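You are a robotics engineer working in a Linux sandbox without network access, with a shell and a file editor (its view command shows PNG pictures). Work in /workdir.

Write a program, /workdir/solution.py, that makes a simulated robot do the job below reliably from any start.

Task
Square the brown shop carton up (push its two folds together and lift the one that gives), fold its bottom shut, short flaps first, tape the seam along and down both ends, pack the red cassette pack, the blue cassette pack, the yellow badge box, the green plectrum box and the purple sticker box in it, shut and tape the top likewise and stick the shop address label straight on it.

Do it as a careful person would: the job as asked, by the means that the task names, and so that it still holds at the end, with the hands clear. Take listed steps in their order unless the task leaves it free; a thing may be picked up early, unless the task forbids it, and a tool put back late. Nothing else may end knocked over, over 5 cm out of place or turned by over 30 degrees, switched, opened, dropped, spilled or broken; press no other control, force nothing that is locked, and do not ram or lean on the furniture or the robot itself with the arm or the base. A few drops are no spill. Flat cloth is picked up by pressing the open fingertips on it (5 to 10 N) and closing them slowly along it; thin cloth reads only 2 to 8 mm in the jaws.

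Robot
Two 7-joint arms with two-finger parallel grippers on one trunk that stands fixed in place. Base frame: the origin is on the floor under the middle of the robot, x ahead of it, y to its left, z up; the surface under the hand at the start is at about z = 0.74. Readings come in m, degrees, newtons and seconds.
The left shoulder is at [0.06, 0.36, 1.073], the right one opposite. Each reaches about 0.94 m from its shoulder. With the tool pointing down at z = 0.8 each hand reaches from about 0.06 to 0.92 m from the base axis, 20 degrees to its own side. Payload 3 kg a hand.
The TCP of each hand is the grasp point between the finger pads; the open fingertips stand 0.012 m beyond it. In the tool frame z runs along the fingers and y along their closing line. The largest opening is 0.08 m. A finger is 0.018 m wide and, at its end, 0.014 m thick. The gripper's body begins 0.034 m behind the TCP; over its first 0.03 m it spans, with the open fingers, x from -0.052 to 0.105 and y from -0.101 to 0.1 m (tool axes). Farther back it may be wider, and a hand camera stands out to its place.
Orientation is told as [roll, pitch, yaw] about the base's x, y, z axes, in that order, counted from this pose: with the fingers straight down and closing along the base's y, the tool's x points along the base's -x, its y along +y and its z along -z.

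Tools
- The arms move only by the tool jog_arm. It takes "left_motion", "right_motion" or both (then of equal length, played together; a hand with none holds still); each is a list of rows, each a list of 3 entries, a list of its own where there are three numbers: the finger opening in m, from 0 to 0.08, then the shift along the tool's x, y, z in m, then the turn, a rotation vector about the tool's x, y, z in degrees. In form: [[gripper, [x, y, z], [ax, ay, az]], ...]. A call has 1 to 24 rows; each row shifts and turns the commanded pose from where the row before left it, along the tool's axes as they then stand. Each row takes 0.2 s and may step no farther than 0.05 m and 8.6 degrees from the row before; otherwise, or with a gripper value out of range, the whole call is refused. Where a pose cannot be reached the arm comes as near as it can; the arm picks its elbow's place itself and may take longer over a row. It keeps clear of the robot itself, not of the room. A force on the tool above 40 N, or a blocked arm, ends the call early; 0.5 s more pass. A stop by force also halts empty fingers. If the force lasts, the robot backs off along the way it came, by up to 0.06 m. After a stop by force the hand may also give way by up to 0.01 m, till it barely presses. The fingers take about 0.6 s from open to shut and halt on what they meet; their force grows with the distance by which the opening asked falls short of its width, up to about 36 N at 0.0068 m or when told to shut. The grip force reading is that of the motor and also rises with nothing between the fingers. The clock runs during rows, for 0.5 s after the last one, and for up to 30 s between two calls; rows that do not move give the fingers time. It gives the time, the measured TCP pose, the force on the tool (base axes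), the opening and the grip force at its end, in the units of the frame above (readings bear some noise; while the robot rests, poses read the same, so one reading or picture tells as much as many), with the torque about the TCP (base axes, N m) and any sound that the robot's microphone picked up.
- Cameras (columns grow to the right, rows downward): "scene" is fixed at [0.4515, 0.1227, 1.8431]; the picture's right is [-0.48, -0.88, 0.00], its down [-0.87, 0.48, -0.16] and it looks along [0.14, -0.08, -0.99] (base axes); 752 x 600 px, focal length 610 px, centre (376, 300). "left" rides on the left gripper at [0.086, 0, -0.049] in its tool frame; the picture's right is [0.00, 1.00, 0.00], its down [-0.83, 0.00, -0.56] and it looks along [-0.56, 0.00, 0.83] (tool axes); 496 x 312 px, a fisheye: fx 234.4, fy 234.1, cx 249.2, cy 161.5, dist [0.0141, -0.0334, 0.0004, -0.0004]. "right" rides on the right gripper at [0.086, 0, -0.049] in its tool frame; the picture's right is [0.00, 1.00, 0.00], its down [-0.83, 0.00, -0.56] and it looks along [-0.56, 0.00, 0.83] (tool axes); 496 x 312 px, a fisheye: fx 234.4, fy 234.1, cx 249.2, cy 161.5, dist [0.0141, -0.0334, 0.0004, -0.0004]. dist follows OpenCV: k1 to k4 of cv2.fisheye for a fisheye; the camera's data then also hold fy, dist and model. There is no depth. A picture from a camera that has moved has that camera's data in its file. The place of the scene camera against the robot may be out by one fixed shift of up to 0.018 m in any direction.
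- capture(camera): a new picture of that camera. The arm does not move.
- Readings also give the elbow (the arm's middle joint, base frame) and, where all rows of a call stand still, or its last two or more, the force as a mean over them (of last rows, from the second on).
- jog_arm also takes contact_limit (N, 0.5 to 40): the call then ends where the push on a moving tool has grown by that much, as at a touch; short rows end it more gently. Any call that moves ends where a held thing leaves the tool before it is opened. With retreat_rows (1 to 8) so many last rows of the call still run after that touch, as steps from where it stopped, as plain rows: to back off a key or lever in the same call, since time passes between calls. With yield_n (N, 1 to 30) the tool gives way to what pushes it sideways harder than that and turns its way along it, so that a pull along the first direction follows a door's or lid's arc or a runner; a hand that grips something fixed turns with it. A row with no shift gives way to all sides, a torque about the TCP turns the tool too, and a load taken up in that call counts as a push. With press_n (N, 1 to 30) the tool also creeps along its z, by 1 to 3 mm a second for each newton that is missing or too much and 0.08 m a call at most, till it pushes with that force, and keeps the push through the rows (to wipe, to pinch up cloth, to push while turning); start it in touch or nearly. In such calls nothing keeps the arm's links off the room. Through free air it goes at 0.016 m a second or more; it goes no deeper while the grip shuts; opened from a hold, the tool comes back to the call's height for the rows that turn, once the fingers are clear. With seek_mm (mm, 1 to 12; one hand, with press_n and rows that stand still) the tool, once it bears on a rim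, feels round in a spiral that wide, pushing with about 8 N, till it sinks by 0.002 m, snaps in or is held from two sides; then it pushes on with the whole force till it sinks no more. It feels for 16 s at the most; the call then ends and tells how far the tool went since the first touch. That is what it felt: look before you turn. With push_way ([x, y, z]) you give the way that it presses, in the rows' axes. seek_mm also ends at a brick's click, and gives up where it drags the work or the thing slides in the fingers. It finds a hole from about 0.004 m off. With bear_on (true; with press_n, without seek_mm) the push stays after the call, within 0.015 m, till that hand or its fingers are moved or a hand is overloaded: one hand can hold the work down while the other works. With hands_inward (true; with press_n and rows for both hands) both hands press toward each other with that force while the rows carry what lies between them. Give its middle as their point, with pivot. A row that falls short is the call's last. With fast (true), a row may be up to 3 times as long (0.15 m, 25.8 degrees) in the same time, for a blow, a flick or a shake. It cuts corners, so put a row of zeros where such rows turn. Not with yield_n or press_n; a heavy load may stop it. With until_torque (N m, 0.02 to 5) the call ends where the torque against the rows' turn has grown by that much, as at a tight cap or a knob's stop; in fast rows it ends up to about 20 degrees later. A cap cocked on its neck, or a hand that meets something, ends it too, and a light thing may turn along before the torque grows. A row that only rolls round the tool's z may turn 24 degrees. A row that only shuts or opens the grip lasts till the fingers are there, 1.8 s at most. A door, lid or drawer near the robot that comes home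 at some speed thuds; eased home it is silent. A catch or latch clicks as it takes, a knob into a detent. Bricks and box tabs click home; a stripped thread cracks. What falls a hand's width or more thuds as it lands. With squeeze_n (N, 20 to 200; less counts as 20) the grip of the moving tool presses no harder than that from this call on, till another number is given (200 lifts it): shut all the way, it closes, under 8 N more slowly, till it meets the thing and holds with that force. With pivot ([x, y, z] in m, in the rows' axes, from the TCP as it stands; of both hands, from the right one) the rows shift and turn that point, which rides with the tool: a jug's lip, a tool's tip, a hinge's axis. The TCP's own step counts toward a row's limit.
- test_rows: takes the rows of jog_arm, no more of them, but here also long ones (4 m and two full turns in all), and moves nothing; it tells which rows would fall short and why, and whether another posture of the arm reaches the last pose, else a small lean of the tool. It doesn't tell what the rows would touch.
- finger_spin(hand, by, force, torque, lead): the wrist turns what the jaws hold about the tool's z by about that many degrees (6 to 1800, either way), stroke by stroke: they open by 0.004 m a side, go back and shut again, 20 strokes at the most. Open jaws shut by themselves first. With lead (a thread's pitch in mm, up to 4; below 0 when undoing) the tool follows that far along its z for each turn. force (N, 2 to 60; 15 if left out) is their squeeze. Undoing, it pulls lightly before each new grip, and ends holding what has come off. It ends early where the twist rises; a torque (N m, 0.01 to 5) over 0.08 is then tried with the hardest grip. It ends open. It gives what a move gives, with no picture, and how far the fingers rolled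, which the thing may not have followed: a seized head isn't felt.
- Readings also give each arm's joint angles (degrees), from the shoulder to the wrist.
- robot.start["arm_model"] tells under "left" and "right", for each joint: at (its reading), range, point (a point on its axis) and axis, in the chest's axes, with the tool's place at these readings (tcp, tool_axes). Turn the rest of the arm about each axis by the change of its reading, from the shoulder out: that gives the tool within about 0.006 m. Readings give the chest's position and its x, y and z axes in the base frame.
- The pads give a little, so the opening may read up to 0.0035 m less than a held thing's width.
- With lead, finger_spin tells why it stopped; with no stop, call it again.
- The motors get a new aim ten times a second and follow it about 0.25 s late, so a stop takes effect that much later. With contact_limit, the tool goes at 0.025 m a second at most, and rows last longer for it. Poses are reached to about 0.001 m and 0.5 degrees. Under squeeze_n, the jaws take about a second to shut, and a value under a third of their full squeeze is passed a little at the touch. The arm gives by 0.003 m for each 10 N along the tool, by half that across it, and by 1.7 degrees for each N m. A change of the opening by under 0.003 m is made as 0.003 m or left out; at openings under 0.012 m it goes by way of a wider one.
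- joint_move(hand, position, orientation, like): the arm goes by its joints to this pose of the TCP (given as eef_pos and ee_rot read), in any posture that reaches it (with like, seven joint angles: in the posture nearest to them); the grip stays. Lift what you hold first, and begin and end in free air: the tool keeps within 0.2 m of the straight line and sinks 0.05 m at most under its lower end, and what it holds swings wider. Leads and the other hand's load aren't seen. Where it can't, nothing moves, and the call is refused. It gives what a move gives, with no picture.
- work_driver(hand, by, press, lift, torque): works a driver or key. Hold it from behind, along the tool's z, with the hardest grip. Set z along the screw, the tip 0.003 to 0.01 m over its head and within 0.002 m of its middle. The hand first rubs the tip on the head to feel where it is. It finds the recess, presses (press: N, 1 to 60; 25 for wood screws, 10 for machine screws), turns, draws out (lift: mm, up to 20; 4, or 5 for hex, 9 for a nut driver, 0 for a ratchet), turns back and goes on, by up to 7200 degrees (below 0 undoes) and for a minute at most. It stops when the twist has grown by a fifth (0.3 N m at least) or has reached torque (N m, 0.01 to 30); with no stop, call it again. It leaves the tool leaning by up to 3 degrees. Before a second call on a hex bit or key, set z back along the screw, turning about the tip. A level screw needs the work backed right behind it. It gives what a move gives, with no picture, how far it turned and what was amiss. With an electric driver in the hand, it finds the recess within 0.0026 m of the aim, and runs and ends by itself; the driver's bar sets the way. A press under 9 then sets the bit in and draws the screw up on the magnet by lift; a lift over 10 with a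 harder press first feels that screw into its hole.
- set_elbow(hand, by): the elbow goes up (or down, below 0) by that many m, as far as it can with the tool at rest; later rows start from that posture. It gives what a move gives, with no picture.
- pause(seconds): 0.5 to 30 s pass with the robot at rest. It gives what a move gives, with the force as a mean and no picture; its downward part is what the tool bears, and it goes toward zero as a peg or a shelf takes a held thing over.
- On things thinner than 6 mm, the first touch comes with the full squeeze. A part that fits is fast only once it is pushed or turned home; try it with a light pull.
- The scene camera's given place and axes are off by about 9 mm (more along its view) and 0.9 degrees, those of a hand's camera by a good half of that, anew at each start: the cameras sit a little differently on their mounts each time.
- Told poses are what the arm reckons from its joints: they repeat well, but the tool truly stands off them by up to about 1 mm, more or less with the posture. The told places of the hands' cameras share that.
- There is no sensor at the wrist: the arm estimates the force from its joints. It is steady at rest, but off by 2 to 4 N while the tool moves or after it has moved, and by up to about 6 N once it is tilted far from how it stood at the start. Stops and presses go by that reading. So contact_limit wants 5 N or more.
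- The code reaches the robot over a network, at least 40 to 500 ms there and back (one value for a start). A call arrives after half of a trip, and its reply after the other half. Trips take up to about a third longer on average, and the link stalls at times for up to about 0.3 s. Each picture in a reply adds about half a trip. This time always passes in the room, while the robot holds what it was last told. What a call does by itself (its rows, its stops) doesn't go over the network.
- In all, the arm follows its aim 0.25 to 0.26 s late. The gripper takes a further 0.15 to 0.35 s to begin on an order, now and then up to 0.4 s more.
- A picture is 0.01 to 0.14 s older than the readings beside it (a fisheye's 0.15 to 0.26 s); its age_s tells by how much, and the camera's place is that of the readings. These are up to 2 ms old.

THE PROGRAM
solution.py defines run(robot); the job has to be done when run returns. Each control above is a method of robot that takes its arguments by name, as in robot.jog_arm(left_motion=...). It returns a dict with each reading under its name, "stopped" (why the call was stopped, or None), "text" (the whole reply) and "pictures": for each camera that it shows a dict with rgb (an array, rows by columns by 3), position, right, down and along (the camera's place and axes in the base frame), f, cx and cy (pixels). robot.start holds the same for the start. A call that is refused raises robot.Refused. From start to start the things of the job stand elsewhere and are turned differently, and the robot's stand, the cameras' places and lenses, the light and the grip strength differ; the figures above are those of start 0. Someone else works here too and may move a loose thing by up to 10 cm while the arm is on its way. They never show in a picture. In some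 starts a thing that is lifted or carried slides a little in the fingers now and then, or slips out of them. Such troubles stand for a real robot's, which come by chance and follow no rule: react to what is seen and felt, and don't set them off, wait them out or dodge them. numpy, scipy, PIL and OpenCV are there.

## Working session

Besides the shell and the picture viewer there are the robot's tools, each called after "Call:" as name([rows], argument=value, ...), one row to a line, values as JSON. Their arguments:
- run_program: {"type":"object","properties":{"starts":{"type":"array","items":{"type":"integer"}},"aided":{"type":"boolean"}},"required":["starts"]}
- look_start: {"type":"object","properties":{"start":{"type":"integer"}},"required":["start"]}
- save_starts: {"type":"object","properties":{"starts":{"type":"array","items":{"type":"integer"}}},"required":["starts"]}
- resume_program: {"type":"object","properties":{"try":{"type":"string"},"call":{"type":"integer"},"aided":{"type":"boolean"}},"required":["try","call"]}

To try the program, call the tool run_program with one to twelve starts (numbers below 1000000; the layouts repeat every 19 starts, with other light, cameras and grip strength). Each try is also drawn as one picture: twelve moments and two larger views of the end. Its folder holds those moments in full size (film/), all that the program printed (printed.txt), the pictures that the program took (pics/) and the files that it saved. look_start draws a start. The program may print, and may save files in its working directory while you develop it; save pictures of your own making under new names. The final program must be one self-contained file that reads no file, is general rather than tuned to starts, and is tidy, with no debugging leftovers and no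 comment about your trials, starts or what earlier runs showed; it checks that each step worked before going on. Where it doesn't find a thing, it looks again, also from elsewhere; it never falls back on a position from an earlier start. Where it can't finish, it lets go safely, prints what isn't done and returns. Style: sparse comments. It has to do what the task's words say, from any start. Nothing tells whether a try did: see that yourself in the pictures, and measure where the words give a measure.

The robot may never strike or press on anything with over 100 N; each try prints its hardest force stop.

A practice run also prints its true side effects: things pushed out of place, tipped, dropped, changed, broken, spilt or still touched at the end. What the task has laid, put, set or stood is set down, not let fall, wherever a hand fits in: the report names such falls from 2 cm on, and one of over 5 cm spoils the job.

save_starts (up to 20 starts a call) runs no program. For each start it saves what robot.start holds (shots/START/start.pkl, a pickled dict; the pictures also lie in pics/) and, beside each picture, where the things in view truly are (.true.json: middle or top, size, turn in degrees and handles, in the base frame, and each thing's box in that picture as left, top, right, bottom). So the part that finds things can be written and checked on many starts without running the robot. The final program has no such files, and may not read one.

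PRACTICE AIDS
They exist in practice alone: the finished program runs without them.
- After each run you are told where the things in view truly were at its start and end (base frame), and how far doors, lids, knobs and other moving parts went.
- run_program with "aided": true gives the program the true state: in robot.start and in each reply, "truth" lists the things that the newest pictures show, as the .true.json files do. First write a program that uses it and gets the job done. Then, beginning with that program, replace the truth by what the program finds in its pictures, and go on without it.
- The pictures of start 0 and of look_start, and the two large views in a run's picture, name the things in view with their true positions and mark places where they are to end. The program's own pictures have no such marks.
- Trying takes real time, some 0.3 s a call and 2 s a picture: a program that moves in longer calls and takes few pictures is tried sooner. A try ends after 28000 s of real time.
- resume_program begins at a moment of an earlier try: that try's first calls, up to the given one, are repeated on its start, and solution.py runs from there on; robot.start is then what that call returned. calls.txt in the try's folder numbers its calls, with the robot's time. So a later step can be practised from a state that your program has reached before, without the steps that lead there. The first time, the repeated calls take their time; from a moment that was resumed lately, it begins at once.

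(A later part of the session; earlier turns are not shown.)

```bash
cd /workdir; cat src/e_world.py src/f_poses.py
```

```text
from d_arm import *
# ---------------------------------------------------------------- finding the things

# Where the hands look over the table from: x, y, pitch.
LOOKOUTS = {
    "left": [(0.47, 0.2, 20), (0.6, 0.24, 5), (0.58, 0.36, 20), (0.62, 0.04, 15), (0.4, 0.3, 25)],
    "right": [(0.47, -0.28, 20), (0.6, -0.24, 5), (0.58, -0.5, 20), (0.62, -0.12, 15), (0.4, -0.45, 25)],
}
GRID = np.dstack([*np.meshgrid(np.arange(0.15, 1.0, 0.01), np.arange(-0.75, 0.65, 0.01)), np.full((140, 85), TABLE)])


class World:
    """What the robot knows of the table, and the looks that keep it up to date."""

    def __init__(self, robot):
        self.rig = Rig(robot)
        self.edge, self.wall = 0.2, 0.55
        self.carton = self.gun = self.label = None
        self.items = {}
        self.bare = np.zeros(GRID.shape[:2], bool)

    def view(self, hand):
        return View(*self.rig.picture(hand), self.edge)

    def fixtures(self):
        shapes = [block((self.edge, 1.2), (-1, 1), (0, TABLE)), block((-1, 1.5), (self.wall - 0.02, 1), (0, 2))]
        if self.label:
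            shapes.append(replace(self.label, shape=np.concatenate([FEEDER, LABEL])).boxes())
        return np.concatenate(shapes)

    def obstacles(self, *without):
        things = {"carton": self.carton, "gun": self.gun and replace(self.gun, shape=GUN_BODY), **self.items}
        return np.concatenate([self.fixtures(), *(t.boxes() for name, t in things.items() if t and name not in without)])

    def travel(self, hand, pose, like, **options):
        self.rig.travel(hand, pose, like, self.obstacles(), **options)

    def home(self, *hands):
        for hand in hands:
            if norm(self.rig.told[hand][0] - HOME[hand][0]) > 0.01:
                self.travel(hand, HOME[hand], "down")

    def find_flat_carton(self, views):
        sheet, match = find([block((-0.19, 0.19), (-0.129, 0.129), (0, 0.009))], "card", views, range(-170, 0, 20))
        if match > 0.7:
            yaw = wrap(sheet.pose[2] + 90, 180) - 90
            return flat_carton(*(sheet.foot - 0.08 * heading(yaw))[:2], yaw)

    def find_gun(self, views):
        def has_roll(gun):
            ring = gun.foot + np.array([0.047 * heading(a) for a in range(0, 360, 10)])[None] + 0.053 * Z
            return max(v.sample(v.mask("card"), v.project(ring)).mean() for v in views) > 0.5

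        gun, match = find([GUN_RED], "red", views, range(-180, 180, 20), has_roll)
        return gun if match > 0.5 else None

    def find_item(self, colour, views):
        a, b, c = ITEMS[colour][1]
        gun = self.gun.boxes() if self.gun and colour == "red" else []
        shapes = [brick(size) for size in ((a, b, c), (a, c, b), (max(b, c), min(b, c), a))]
        item, match = find(shapes, colour, views, range(0, 180, 22), lambda t: gap(t.boxes(), gun) > 0)
        return item if match > 0.5 else None

    def find_label(self, views):
        def dark_share(label):
            rim = [(x, y, 0.075) for x in np.linspace(-0.02, 0.075, 8) for y in (-0.05, 0.05)]
            rim += [(0.072, y, 0.075) for y in np.linspace(-0.05, 0.05, 16)]
            points = (label.foot + np.array(rim) @ turn(Z, label.pose[2]).T)[None]
            dark, seen = np.sum([[v.sample(m, v.project(points)).sum() for m in (v.mask("black"), v.clear)] for v in views], 0)
            return dark / max(seen, 16)

        def fed(label):
            return max(label, replace(label, pose=label.pose + (0, 0, 180)), key=dark_share)

        label, match = find([LABEL], "white", views, range(-90, 90, 22), lambda t: dark_share(fed(t)) > 0.35)
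        return fed(label) if match > 0.4 else None

    def fit_carton(self, views, guesses, slack):
        """The best of some guesses at the carton, fitted to the views; `slack` is for corners and flaps."""
        def fit(guess, reach):
            cover = Cover(views, guess.boxes(), "card", reach)
            pose, _ = cover.climb(guess.boxes, guess.pose, np.r_[reach, reach, 300 * reach, slack[0], np.zeros(8)])
            sigma = np.r_[0.01, 0.01, 4, slack]
            pose, _ = cover.climb(guess.boxes, pose, np.where(np.arange(12) < 3, sigma, sigma * (sigma > 4)), rounds=3)
            pose, _ = snap(guess.boxes, pose, np.r_[pose[:3], guess.pose[3:]], sigma, views, "card")
            return cover.match(guess.boxes(pose)), replace(guess, pose=pose)

        for reach in (0.03, 0.12):
            match, carton = max((fit(guess, reach) for guess in guesses), key=lambda result: result[0])
            if match > 0.85:
                break
        if match < 0.7:
            raise Setback("the carton does not look as it should")
        self.carton = carton
        return match

    def lookout(self, hand, index):
        x, y, pitch = LOOKOUTS[hand][index]
        return vec(x, y, 1.1), tool(0, pitch, 0), 0.08

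    def search(self, finder, hands=HANDS):
        """Looks from one lookout after another until the finder finds its thing."""
        for index, hand in itertools.product(range(len(LOOKOUTS["left"])), hands):
            self.home(OTHER[hand])
            self.travel(hand, self.lookout(hand, index), "down")
            thing = finder([self.view(hand)])
            if thing:
                return thing
        raise Setback("a thing is nowhere in view")

    def over_flat_carton(self):
        """Pictures from above both folds, with the hands turned camera outward."""
        middle = at_height(self.carton.centre + 0.08 * self.carton.u, 1.05)
        middle[1] = np.clip(middle[1], -0.3, 0.1)
        self.rig.go(dwell=1, **{h: (middle - 0.15 * SIDE[h] * Y, tool(0, 0, 90 * SIDE[h]), 0.06) for h in HANDS})
        return [self.rig.picture(h) for h in HANDS]

    def survey(self):
        """Finds everything, and how the hand cameras really sit on their mounts."""
        rig, pictures = self.rig, []
        for index in (0, 1):
            rig.go(dwell=1, **{h: self.lookout(h, index) for h in HANDS})
            pictures += [rig.picture(h) for h in HANDS]
        self.edge = table_edge([View(*p, 0.4) for p in pictures[:2]])
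        views = [View(*p, self.edge) for p in pictures]
        self.wall = wall_line(views[0])
        self.carton = self.find_flat_carton(views) or self.search(self.find_flat_carton)
        pictures += self.over_flat_carton()
        self.calibrate(pictures)
        views = [View(*p, self.edge) for p in pictures]
        self.gun = self.find_gun(views) or self.search(self.find_gun, HANDS[::-1])
        self.label = self.find_label(views) or self.search(self.find_label)
        for colour in ITEMS:
            self.items[colour] = self.find_item(colour, views) or self.search(lambda v: self.find_item(colour, v))
        self.note_bare(views)

    def calibrate(self, pictures):
        """Fits the mounts to the flat carton, which may have been moved since the earlier pictures."""
        views = [View(*p, self.edge) for p in pictures]
        self.carton = self.find_flat_carton(views[-2:]) or self.carton
        shape = self.carton.boxes()
        agreeing = [v for v in views if Cover([v], shape, "card", 0.03).match(shape) > 0.8]
        if len(agreeing) < 4:
            raise Setback("the views of the carton do not agree")
        calibrate([(self.carton, "card", agreeing)], list(self.rig.lenses.values()))

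    def note_bare(self, views):
        for view in views:
            plain = view.mask("table") & ~view.mask("white") & ~view.mask("black")
            plain = cv2.erode(plain.astype(np.uint8), np.ones((3, 3)))
            self.bare |= view.sample(plain, view.project(GRID)) > 0.9
        self.bare &= (GRID[..., 0] > self.edge) & (GRID[..., 1] < self.wall - 0.12)
from e_world import *
# ---------------------------------------------------------------- hand poses at the carton
# u runs along the carton from the left hand to the right one, v away from the robot.

TIP = np.array([(x, y, 0.012) for x in (-0.009, 0.009) for y in (-0.012, 0.012)])
WALL = 0.113
LID = 0.0505


def pair(pose, carton, *args, **options):
    return {h: pose(carton, h, *args, **options) for h in HANDS}


def lifted(pose, by):
    return (pose[0] + by * Z, *pose[1:])


def tip_at(point, R, into):
    """The pose that puts the foremost corner of the shut fingers at a point."""
    tips = TIP @ R.T
    return point - tips[np.argmax(tips @ into)], R, 0.0


def drag_pose(carton, hand, up=0.0):
    """Fingertips on top of the flat carton."""
    out = SIDE[hand] * carton.u
    return at_height(carton.centre + 0.08 * carton.u + 0.088 * out, TABLE + 0.0205 + up), aim(-Z, out), 0.05


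def fold_pose(carton, hand, angle, overlap=0.0, slide=0.0, up=0.0):
    """A hand at its fold while the carton opens to `angle` and its left fold slides to the right."""
    u, v = carton.u, carton.v
    fold = at_height(carton.pose, TABLE + up) + (slide * (1 - cos(min(angle, 84))) / (1 - cos(84)) - 0.11) * u
    if hand == "left":
        lean = np.interp(angle, [45, 80], [0, 32])
        R = turn(v, -lean) @ aim(-Z, -u)
        height = np.interp(angle, [5, 24], [0.0012, 0.003]) + 0.018 * sin(lean)
        return fold + (overlap - 0.003 * sin(angle)) * u + height * Z - R @ vec(-0.009, 0, 0.012), R, 0.03
    R = turn(v, -np.interp(angle, [20, 80], [0, 48])) @ aim(-Z, u)
    fold += (0.22 + 0.16 * cos(angle) - overlap) * u + (0.003 + 0.163 * sin(angle)) * Z
    return fold - R @ vec(-0.009, 0, np.interp(angle, [2, 45, 80], [0.005, 0.003, 0.002])), R, 0.03


def pinch_pose(carton, hand, point, roll, off):
    """Shut fingers against an end wall at `point`, the hand rolled about the carton's length."""
    out = SIDE[hand] * carton.u
    spin = turn(carton.u, -roll)
    p, R, _ = tip_at((WALL + off) * out, aim(0.1 * carton.v - cos(25) * out - sin(25) * Z, Z), -out)
    return point + spin @ p, spin @ R, 0.0


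def flip_pose(carton, hand, goal, quarter, t, off=-0.003, up=0.0):
    """The pinched carton at share `t` of a quarter turn (or of none) on its way to `goal`."""
    now = carton.moved(*(carton.pose[:3] + t * (goal - carton.pose[:3])))
    grip = {1: (0, -0.025, 0), 0: (0, 0, 0.02), -1: (0, 0.02, 0.045) if carton.roll % 2 else (0, 0, 0.01)}[quarter]
    hull = np.array([(0, y, z) for y in (-0.083, 0.083) for z in (-0.05 if carton.sealed else -0.128, 0.128)])
    height = -(hull @ turn(X, -90 * (carton.roll + quarter * t)).T)[:, 2].min()
    point = at_height(now.pose, TABLE + height + up) + turn(Z, now.pose[2]) @ turn(X, -90 * quarter * t) @ grip
    return pinch_pose(now, hand, point, {1: -22, 0: 10, -1: 68}[quarter] + 90 * quarter * t, off)


def straddle_pose(carton, hand, angle, opening=0.08, roll=None, lift=0.0, back=0.0):
    """One finger folds the short flap to `angle`; the other stands outside the near long flap."""
    c, v, out = carton.centre, carton.v, SIDE[hand] * carton.u
    R = aim(-cos(15) * out - sin(15) * Z, Z)
    R = turn(cross(R[:, 0], v), roll or np.interp(angle, [30, 92], [18, 36])) @ R
    face, rise = cos(angle) * out + sin(angle) * Z, cos(angle) * Z - sin(angle) * out
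    point = c + 0.11 * out + 0.044 * Z + np.interp(angle, [0, 90], [0.04, 0.022]) * rise
    point += (0.003 + lift - 0.004 * sin(angle) ** 4) * face
    inner = np.sign(R[:, 1] @ v)
    tips = np.array([R @ vec(x, inner * (opening / 2 + y), 0.012) for x in (-0.009, 0.009) for y in (0, 0.0135)])
    p = point - tips[np.argmin(tips @ face)]
    return p - (0.026 + (p + tips.mean(0) - c) @ v) * v + back * out, R, opening


def seam_pose(carton, angle, along, lean, off=0.0, radius=0.066):
    """The left hand's far finger on the far long flap; once the jaws span the seam, they hold both."""
    c, u, v = carton.centre, carton.u, carton.v
    R = aim(lean * u - Z, -u)
    point = c + along * u + 0.08 * v + 0.048 * Z + radius * (cos(angle) * Z - sin(angle) * v)
    point += (0.003 + off) * (cos(angle) * v + sin(angle) * Z)
    opening = min(0.08, 2 * (point - c) @ v)
    return point - R @ vec(0.009, 0, 0.012) - opening / 2 * v, R, opening


def flap_pose(carton, hand, long, angle, side, off=0.0, up=0.0):
    """Shut fingers on a top flap that leans out by `angle`: inside it (side -1) or outside (+1)."""
    end = SIDE[hand] * carton.u
    out = SIDE[hand] * carton.v if long else end
    hinge = carton.centre + (0.08 * out + 0.048 * Z + 0.025 * end if long else 0.11 * out + 0.044 * Z)
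    rise, face = cos(angle) * Z + sin(angle) * out, side * (cos(angle) * out - sin(angle) * Z)
    lean = (0.25 if side > 0 else 0.15) if long else (0.4 if side > 0 else 0.0)
    R = aim(-Z - 0.25 * end - lean * out, end)
    corner = np.sign(R.T @ -face)[:2] * ((0, 0.0145) if long else (0.009, 0))
    point = hinge + (0.08 * rise + 0.018 * R[:, 2] if R[:, 2] @ face > 0 else 0.062 * rise) + 0.0015 * face
    if side > 0:
        off += np.interp(angle, [35, 80], [0, 0.014])
    return point - R @ vec(*corner, 0.012) + up * Z + off * side * out, R, 0.0


def gun_pose(carton, grasp, along, height, lean):
    """The pose that puts the gun's roller at a place on the seam's plane, leaning to the left."""
    u = carton.u
    axes = aim(carton.v, cos(lean) * Z - sin(lean) * u) @ DOWN
    R = axes @ grasp[1].T
    return carton.centre + along * u + height * Z - axes @ GUN_ROLLER - R @ grasp[0], R, 0.0


def roller_pose(carton, grasp, mark, lean, force=5.5, least=0.004, off=0.0):
    """The gun pressing its roller on the tape's way, allowing for how the arm gives.

    Marks below 0 are metres down the right wall, 0 to 1 is its corner, 1 to 2 the lid,
    2 to 3 the left corner, and above 3 metres down the left wall.
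    """
    angle = np.interp(mark, [0, 1, 2, 3], [0, 90, 90, 180])
    face = vec(cos(angle), sin(angle))
    place = vec(np.interp(mark, [1, 2], [0.1095, -0.1095]), 0.0475 + min(mark, 0, 3 - mark)) + (0.015 + off) * face
    stiff = vec(sin(lean + 10.8), -cos(lean + 10.8))
    give = np.outer(stiff, stiff) / 2500 + (np.eye(2) - np.outer(stiff, stiff)) / 450
    force = max(force, least / (face @ give @ face))
    return gun_pose(carton, grasp, *(place - give @ (force * face - (0, 1))), lean)


def look_pose(carton, hand, posture):
    """The hand camera looks at the carton from beyond its end."""
    if posture == "inward":
        return (*pinch_pose(carton, hand, carton.centre + 0.17 * Z, 15, 0.085)[:2], 0.0)
    out = SIDE[hand] * carton.u
    low = carton.sealed and carton.roll == UPRIGHT
    return at_height(carton.centre + 0.23 * out, 1.0 if low else 1.07), aim(-Z - 0.3 * out, out), 0.08


def work_room(place):
    """The room that the carton and the hands take near the table, from squaring to the last flap."""
    standing = Carton(np.r_[place, 90, np.zeros(8)], UPTURNED)
    lying = replace(standing, roll=LYING).moved(*lying_place(place))
    spread = Carton(np.r_[place, 90, [90] * 4, -125, -125, -110, -110], UPRIGHT, True)
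    poses = [flip_pose(lying, h, place, 1, t, off) for h in HANDS for t, off in ((0, 0.03), (0, 0), (1, 0), (1, 0.03))]
    for start, goal in ((standing, lying.pose[:3]), (lying, place)):
        sealed = replace(start, sealed=True)
        poses += [flip_pose(sealed, h, goal, -1, t, off) for h in HANDS for t in (0, 0.5, 1) for off in (0, 0.03)]
    for h in HANDS:
        poses += [straddle_pose(spread, h, a) for a in (-25, 45, 92)]
        poses += [straddle_pose(spread, h, 92, 0.034, 60, back=back) for back in (0, 0.07)]
        poses += [flap_pose(spread, h, long, 80, 1) for long in (0, 1)]
    return np.concatenate([*(hand_shape(*p) for p in poses), standing.boxes(), lying.boxes(), spread.boxes()])


def lying_place(place):
    return np.r_[place[:2] - 0.03 * heading(place[2] + 90)[:2], place[2]]


def squaring_room(flat, slide):
    poses = [fold_pose(flat, h, angle, -0.008, slide) for h in HANDS for angle in (2, 24, 45, 62, 84)]
    poses.append(fold_pose(flat, "left", 84, -0.02, slide))
    return np.concatenate([*(hand_shape(*p) for p in poses), flat.boxes()])
```

```bash
cd /workdir; cat src/g_items.py src/h_carton.py
```

```text
from f_poses import *
# ---------------------------------------------------------------- handling the items

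SOFT_GRIP, FULL_GRIP = 20, 200


@dataclass
class Grasp:
    """How a hand takes an item: the camera's bearing from the item's length, and the hand's lean."""
    hand: str
    side: int
    roll: float
    pitch: float
    offset: float

    @property
    def fits_carton(self):
        return self.side % 180 == 0 and self.roll == 0 and abs(self.pitch) < 12 and self.offset >= 0

    def width(self, item):
        return item.size[1 if self.side % 180 == 0 else 0]

    def pose(self, item):
        camera = heading(item.pose[2] + self.side)
        R = aim(-Z, camera)
        tall = item.size[2] > 0.045
        point = item.foot + (item.size[2] - (0.01 if tall else 0.002)) * Z
        if self.side % 180 == 0 and item.size[0] < 0.09:
            point += self.offset * item.size[0] * camera
        opening = min(0.08, self.width(item) + 0.016)
        return point, turn(R[:, 0], self.roll) @ turn(R[:, 1], self.pitch) @ R, opening


def backed(pose, by):
    return (pose[0] - by * pose[1][:, 2], *pose[1:])


class Handler(World):
    """Picks items up and sets them down."""

    def __init__(self, robot):
        super().__init__(robot)
        self.held = None
        self.keep_free = np.zeros((0, 4, 3))

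    def can_reach(self, hand, pose, obstacles, room=0.004):
        """Whether the hand gets to a pose, coming along its fingers."""
        way = [backed(pose, by) for by in (0.09, 0.03, 0)]
        if gap(np.concatenate([hand_shape(*p) for p in way]), obstacles) < room:
            return False
        arm = self.rig.arms[hand]
        q = arm.solve(*way[0][:2], "down")
        path = q is not None and arm.follow(way, q)
        return bool(path) and all(arm.slack(q) > 5 and gap(arm.shape(q, 0)[-3:], obstacles) > 0.01 for q in path)

    def grasps(self, colour, item):
        """The ways to take an item, best first."""
        near = "left" if item.pose[1] > -0.03 else "right"

        def cost(g):
            camera_away = heading(item.pose[2] + g.side) @ (X + SIDE[g.hand] * -Y)
            return 4 * (not g.fits_carton) + 2 * (g.hand != near) + (g.roll ** 2 + g.pitch ** 2) / 150 + camera_away / 4

        options = itertools.product(HANDS, (0, 180, 90, 270), (0, -9, 9), (0, -9, 9, -20, 20), (0.29, -0.1))
        obstacles = self.obstacles(colour)
        for grasp in sorted((Grasp(*option) for option in options), key=cost):
            if grasp.width(item) < 0.072 and self.can_reach(grasp.hand, grasp.pose(item), obstacles):
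                yield grasp

    def refind(self, colour, views=()):
        item = views and self.find_item(colour, views)
        self.items[colour] = item or self.search(lambda v: self.find_item(colour, v))
        return self.items[colour]

    def pick(self, colour):
        """Takes an item, after a last look from just above it."""
        rig = self.rig
        for _ in range(4):
            item = self.items[colour]
            grasp = next(self.grasps(colour, item), None)
            if grasp is None:
                self.refind(colour)
                raise Setback(f"no room to grip the {ITEMS[colour][0]}")
            hand = grasp.hand
            self.home(OTHER[hand])
            self.travel(hand, (*backed(grasp.pose(item), 0.09)[:2], 0.08), "down")
            seen = self.refind(colour, [self.view(hand)])
            seen.pose[2] = item.pose[2] + wrap(seen.pose[2] - item.pose[2], 180)
            if norm((seen.pose - item.pose) / (0.008, 0.008, 8)) < 1 and np.allclose(seen.size, item.size):
                break
        else:
            raise Setback(f"the {ITEMS[colour][0]} keeps moving")
        pose = grasp.pose(seen)
        rig.move(hand, backed(pose, 0.05), step=0.014, dwell=2)
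        if rig.move(hand, pose, step=0.01, contact_limit=10):
            raise Setback("the fingers met something on their way down")
        rig.fingers(hand, 0.0, squeeze_n=SOFT_GRIP)
        self.held = colour, grasp, placed(seen.boxes(), -pose[1].T @ pose[0], pose[1].T)
        self.check_hold()
        rig.shift(hand, 0.015 * Z, step=0.005, dwell=2)
        self.check_hold()
        rig.shift(hand, 0.065 * Z, step=0.015)
        self.check_hold()
        return grasp

    def check_hold(self):
        colour, grasp, _ = self.held
        if abs(self.rig.width(grasp.hand) - grasp.width(self.items[colour])) > 0.007:
            raise Setback(f"the {ITEMS[colour][0]} is not in the fingers")

    def carry(self, pose):
        colour, grasp, load = self.held
        self.rig.travel(grasp.hand, pose[:2], "down", self.obstacles(colour), load)
        self.check_hold()

    def let_go(self, clear):
        colour, grasp, _ = self.held
        rig, hand = self.rig, grasp.hand
        rig.fingers(hand, min(0.08, grasp.width(self.items[colour]) + clear))
        self.held = None
        rig.move(hand, backed(rig.told[hand], 0.04), step=0.012)

    def parking_spot(self):
        """A free place for the held item, from which it can be taken for packing."""
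        colour, grasp, _ = self.held
        item, obstacles = self.items[colour], self.obstacles(colour)
        free = cv2.distanceTransform(self.bare.astype(np.uint8), cv2.DIST_L2, 3) * 0.01
        cells = GRID[::2, ::2][(free > 0.6 * item.size[0] + 0.01)[::2, ::2]]
        cells = cells[(cells[:, 0] < 0.8) & (cells[:, 1] * SIDE[grasp.hand] < 0.3)]
        cells = cells[np.argsort(np.linalg.norm(cells - item.foot, axis=1))]
        for room, cell in itertools.product((0.035, 0.015), cells):
            for yaw in (0, 90):
                spot = replace(item, pose=np.r_[cell[:2], item.pose[2] + wrap(yaw - item.pose[2], 180)])
                shape = spot.boxes()
                if gap(shape, obstacles[1:]) < room or gap(shape, self.keep_free) < room / 2:
                    continue
                again = (Grasp(grasp.hand, side, 0, 0, 0.29).pose(spot) for side in (0, 180))
                if self.can_reach(grasp.hand, grasp.pose(spot), obstacles) and any(
                        self.can_reach(grasp.hand, pose, obstacles, 0.008) for pose in again):
                    return spot
        raise Setback("there is no free place on the table")

    def set_down(self, spot):
        colour, grasp, _ = self.held
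        pose = grasp.pose(spot)[:2]
        self.carry(lifted(pose, 0.08))
        self.rig.move(grasp.hand, lifted(pose, 0.025), step=0.014)
        self.rig.move(grasp.hand, lifted(pose, -0.001), step=0.006, contact_limit=8)
        self.let_go(0.016)
        self.items[colour] = spot
        self.rig.move(grasp.hand, (*backed(pose, 0.1), 0.08), dwell=2)
        self.refind(colour, [self.view(grasp.hand)])

    def park(self, colour):
        self.pick(colour)
        self.set_down(self.parking_spot())

    def withdraw(self, hand):
        """Backs a hand off and up, gently, into free air."""
        rig = self.rig
        for _ in range(4):
            rig.told[hand] = rig.pose(hand)
            if gap(hand_shape(*rig.told[hand], rig.width(hand)), self.obstacles()) > 0.06:
                return
            try:
                rig.move(hand, backed(rig.told[hand], 0.025), step=0.01, contact_limit=15)
                rig.shift(hand, 0.06 * Z, step=0.01, contact_limit=15)
            except Setback as setback:
                print(f"while backing off: {setback}")

    def drop_task(self):
        """After a setback: sets a held item down, or looks for it if it is gone."""
        if not self.held:
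            return
        colour, grasp, _ = self.held
        try:
            self.check_hold()
        except Setback:
            self.rig.fingers(grasp.hand, min(0.08, self.rig.width(grasp.hand) + 0.012))
            self.held = None
            self.withdraw(grasp.hand)
            self.rig.fingers(grasp.hand, 0.08)
            self.refind(colour, [self.view(grasp.hand)])
            return
        self.rig.told[grasp.hand] = self.rig.pose(grasp.hand)
        self.rig.shift(grasp.hand, 0.1 * Z, step=0.01)
        self.set_down(self.parking_spot())
from g_items import *
# ---------------------------------------------------------------- squaring and turning the carton

# How far the fingers push past the folds at each angle: hard until the carton gives, then lightly.
OPENING_ARC = ((2, 0.011), (5, 0.011), (10, 0.007), (16, 0.005), (24, 0.003), (35, 0.003), (45, 0.002),
               (55, 0.002), (60, 0.002), (65, 0.001), (70, 0.001), (75, 0.001), (80, 0.001), (84, 0.001))


def low_part(boxes):
    return boxes[corners(boxes).reshape(len(boxes), 8, 3)[..., 2].min(1) < TABLE + 0.1]


def sheet(carton):
    return placed(block((-0.11, 0.27), (-0.129, 0.129), (0, 0.012)), at_height(carton.pose, TABLE), turn(Z, carton.pose[2]))


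def between(a, b, t):
    """A flat carton on its way from a to b, turning about its middle."""
    yaw = a.pose[2] + t * (b.pose[2] - a.pose[2])
    middle = (1 - t) * (a.centre + 0.08 * a.u) + t * (b.centre + 0.08 * b.u)
    return a.moved(*(middle - 0.08 * heading(yaw))[:2], yaw)


class Folder(Handler):
    """Squares the carton up, turns it over and works its flaps."""

    def __init__(self, robot):
        super().__init__(robot)
        self.place = self.flat_place = None
        self.slide = 0.0

    def standing_things(self):
        return self.obstacles("carton", *ITEMS)[2:]

    def plan(self):
        """Chooses where to work: within both arms' reach, on the table, and clear of gun and feeder."""
        fixed, options = self.standing_things(), []
        for yaw in (-90, -97, -83):
            room = low_part(work_room(vec(0, 0, yaw)))
            for x, y in itertools.product(np.arange(0.44, 0.57, 0.015), np.arange(-0.14, 0.021, 0.02)):
                place = vec(x, y, yaw)
                if x > self.edge + 0.1 + abs(yaw + 90) * 0.002:
                    shape = placed(room, at_height(place, 0), np.eye(3))
                    clear = min(gap(shape, fixed), 0.03)
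                    if clear > -0.02:
                        options.append((norm((place - (0.49, -0.05, -90)) / (0.06, 0.07, 6)) - 100 * clear, place, shape))
        best = None
        for cost, place, shape in sorted(options, key=lambda option: option[0])[:25]:
            for slide in (0.143, 0.07, 0.0):
                flat = flat_carton(*lying_place(place) - np.r_[slide * heading(place[2])[:2], 0])
                squaring = low_part(squaring_room(flat, slide))
                room = np.concatenate([shape, squaring])
                in_the_way = sum(gap(room, item.boxes()) < 0.012 for item in self.items.values())
                total = cost - 150 * min(gap(squaring, fixed), 0.02) + 0.4 * in_the_way
                if best is None or total < best[0]:
                    best = total, place, flat, slide, room
        if best is None:
            raise Setback("there is no room to work on the carton")
        _, self.place, self.flat_place, self.slide, self.keep_free = best

    def drag_way(self):
        """Stops for the flat carton on its way to its place, clear of gun and feeder, and the room it sweeps."""
        fixed, start, goal = self.standing_things(), self.carton, self.flat_place
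        best = None
        shifts = sorted(itertools.product((0, -0.04, 0.04, -0.08), (0, -0.05, 0.05)), key=norm)
        for shift, share in itertools.product(shifts, (0.5, 0.0, 1.0)):
            via = between(start, goal, 0.5)
            via = between(start, goal, share).moved(*(via.pose[:2] + shift), between(start, goal, share).pose[2])
            if (via.centre + 0.08 * via.u)[0] < self.edge + 0.07:
                continue
            way = [between(a, b, t) for a, b in ((start, via), (via, goal)) for t in np.linspace(0, 1, 7)[1:]]
            room = np.concatenate([sheet(c) for c in way])
            clear = min(gap(room, fixed), gap(sheet(start), fixed), 0.015) - 0.02 * norm(shift) - 0.001 * (share != 0.5)
            if best is None or clear > best[0]:
                best = clear, way, room
        return best[1:]

    def clear_room(self):
        """Sets aside the items that stand where the carton or the hands will be."""
        working = self.keep_free
        if self.carton.pose[3] < 20:
            self.keep_free = np.concatenate([working, self.drag_way()[1]])
        try:
            for colour in ITEMS:
                if colour in self.items and gap(self.items[colour].boxes(), self.keep_free) < 0.006:
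                    self.park(colour)
        finally:
            self.keep_free = working

    def see_flat_carton(self):
        """Looks from above the folds; gives the views."""
        for h in HANDS:
            self.travel(h, (*lifted(backed(drag_pose(self.carton, h), 0), 0.25)[:2], 0.06), "down")
        self.rig.both([{h: (self.rig.told[h][0] + 0.06 * SIDE[h] * self.carton.u, self.rig.told[h][1]) for h in HANDS}], dwell=1)
        views = [self.view(h) for h in HANDS]
        self.fit_carton(views, [self.carton], np.zeros(9))
        return views

    def drag(self):
        """Slides the flat carton to its place with the fingertips on top of it."""
        rig = self.rig
        for _ in range(4):
            self.clear_room()
            before = self.carton
            self.update_items(self.see_flat_carton())
            if norm((self.carton.pose - self.flat_place.pose)[:3] / (0.008, 0.008, 2.5)) < 1:
                return
            way, room = self.drag_way()
            if norm(self.carton.centre - before.centre) > 0.01 or any(gap(room, t.boxes()) < 0.003 for t in self.items.values()):
                continue
            rig.both([pair(drag_pose, self.carton, up) for up in (0.1, 0.03)])
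            rig.both([pair(drag_pose, self.carton)], step=0.006, dwell=1)
            rig.both([pair(drag_pose, c) for c in way], step=0.012, deg=3, dwell=1)
            self.carton = way[-1]
            rig.both([pair(drag_pose, self.carton, up) for up in (0.02, 0.12)])
        raise Setback("the flat carton is not at its place")

    def update_items(self, views):
        """Follows items that somebody has moved."""
        for colour, item in self.items.items():
            shape = item.boxes()
            good, bad, _ = Cover(views, shape, colour, 0.02).counts(shape)
            if bad > 0.5 * good + 20:
                self.items[colour] = self.find_item(colour, views) or item

    def see_carton(self, hands=HANDS, posture="down", guesses=None, corner=2, bottom=2, top=2):
        """Looks at the squared carton; the numbers say how unsure its corners and flaps are, in degrees."""
        for h in hands:
            self.travel(h, look_pose(self.carton, h, posture), posture)
        self.rig.pause(0.5)
        views = [self.view(h) for h in hands]
        slack = np.r_[corner, [0 if self.carton.sealed else bottom] * 4, [top] * 4]
        self.fit_carton(views, guesses or [self.carton], slack)
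        return views

    def open_up(self):
        """Pushes the folds together, lifts the right one, and bends the corners past square."""
        rig, carton = self.rig, self.carton
        rig.both([pair(fold_pose, carton, 2, -0.008, 0, up) for up in (0.1, 0.02)], step=0.03)
        level = self.feel_table(pair(fold_pose, carton, 2, -0.008))

        def folds(angle, overlap):
            return {h: fold_pose(carton, h, angle, overlap, self.slide, level[h]) for h in HANDS}

        rig.both([folds(2, -0.008), folds(*OPENING_ARC[0])], step=0.004, dwell=1)
        self.carton = replace(carton, pose=np.r_[carton.pose[:2] + self.slide * carton.u[:2], carton.pose[2], 60, carton.pose[4:]])
        rig.both([folds(*point) for point in OPENING_ARC[1:]], step=0.008, deg=4)
        p, R = rig.told["left"]
        rig.move("left", [(p - 0.015 * carton.u + 0.01 * Z, R), (p - 0.06 * carton.u + 0.16 * Z, R)], step=0.015)
        self.bend_corners(86, 134, 3)

    def feel_table(self, poses):
        """How much higher than expected each hand finds the table."""
        rig, level = self.rig, {}
        before = {h: rig.force(h)[2] for h in HANDS}
        for depth in (0.002, 0.004, 0.006):
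            rig.go(step=0.004, dwell=2, **{h: (at_height(poses[h][0], TABLE + 0.012 - depth), *poses[h][1:])
                                          for h in HANDS if h not in level})
            for h in HANDS:
                if h not in level and (abs(rig.force(h)[2] - before[h]) > 4 or depth > 0.005):
                    level[h] = rig.pose(h)[0][2] - TABLE - 0.0122
            if len(level) == 2:
                return level

    def bend_corners(self, start, most, seconds):
        def finger(angle):
            return fold_pose(self.carton, "right", angle, up=-0.002)

        rig = self.rig
        rig.move("right", [finger(a) for a in np.linspace(start, most, 12)], step=0.01)
        rig.pause(seconds)
        rig.move("right", [finger(a) for a in np.linspace(most, 85, 10)], step=0.01)
        rig.shift("right", 0.05 * self.carton.u + 0.06 * Z, step=0.012)
        self.carton.pose[3] = 85

    def square(self):
        if self.carton.pose[3] < 20:
            self.drag()
            self.open_up()
        for _ in range(4):
            self.see_carton(corner=30)
            angle = self.carton.pose[3]
            if abs(angle - 90) < 8:
                return
            if angle < 20:
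                raise Setback("the carton has fallen flat again")
            self.rig.move("right", lifted(fold_pose(self.carton, "right", angle, -0.02), 0.05))
            self.rig.move("right", fold_pose(self.carton, "right", angle, -0.006, up=-0.004), step=0.01)
            self.bend_corners(angle, 134, 6)
        raise Setback("the carton does not stay square")

    def flip(self, quarter):
        """Pinches the end walls and gives the carton a quarter turn (or none) just off the table."""
        rig, carton = self.rig, self.carton
        roll = (carton.roll + quarter) % 4
        goal = lying_place(self.place) if roll % 2 else self.place

        def at(t, **options):
            return pair(flip_pose, carton, goal, quarter, t, **options)

        rig.both([at(0, off=0.05, up=0.08), at(0, off=0.03)], deg=7)
        rig.both([at(0)], step=0.004, dwell=2)
        up = 0.006 if quarter else 0.0005
        after = replace(carton.moved(*goal), roll=roll)
        try:
            rig.both([at(0, up=0.7 * up), *(at(t, up=up) for t in np.linspace(0, 1, 19)), at(1, up=0.001)],
                     step=0.012, deg=5.1, dwell=2)
            self.carton = after
        finally:
            rig.both([{h: (rig.told[h][0] + 0.035 * SIDE[h] * after.u, rig.told[h][1]) for h in HANDS}], step=0.008)
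        rig.both([pair(look_pose, after, "inward")], step=0.03, deg=6)
        self.see_carton(posture="inward", guesses=[after, replace(after, roll=carton.roll)], corner=6, bottom=4, top=4)

    def turn_to(self, roll):
        """Turns the carton until it stands that way up at its place."""
        self.see_carton(posture="inward", guesses=[replace(self.carton, roll=(self.carton.roll + k) % 4) for k in (0, 1, -1)], corner=6)
        for _ in range(9):
            if self.carton.roll != roll:
                self.flip(1 if self.carton.roll < roll else -1)
            elif norm((self.carton.pose[:3] - self.place) / (0.018, 0.018, 6)) > 1:
                self.flip(0)
            else:
                return
        raise Setback("the carton keeps slipping from the fingers")
```

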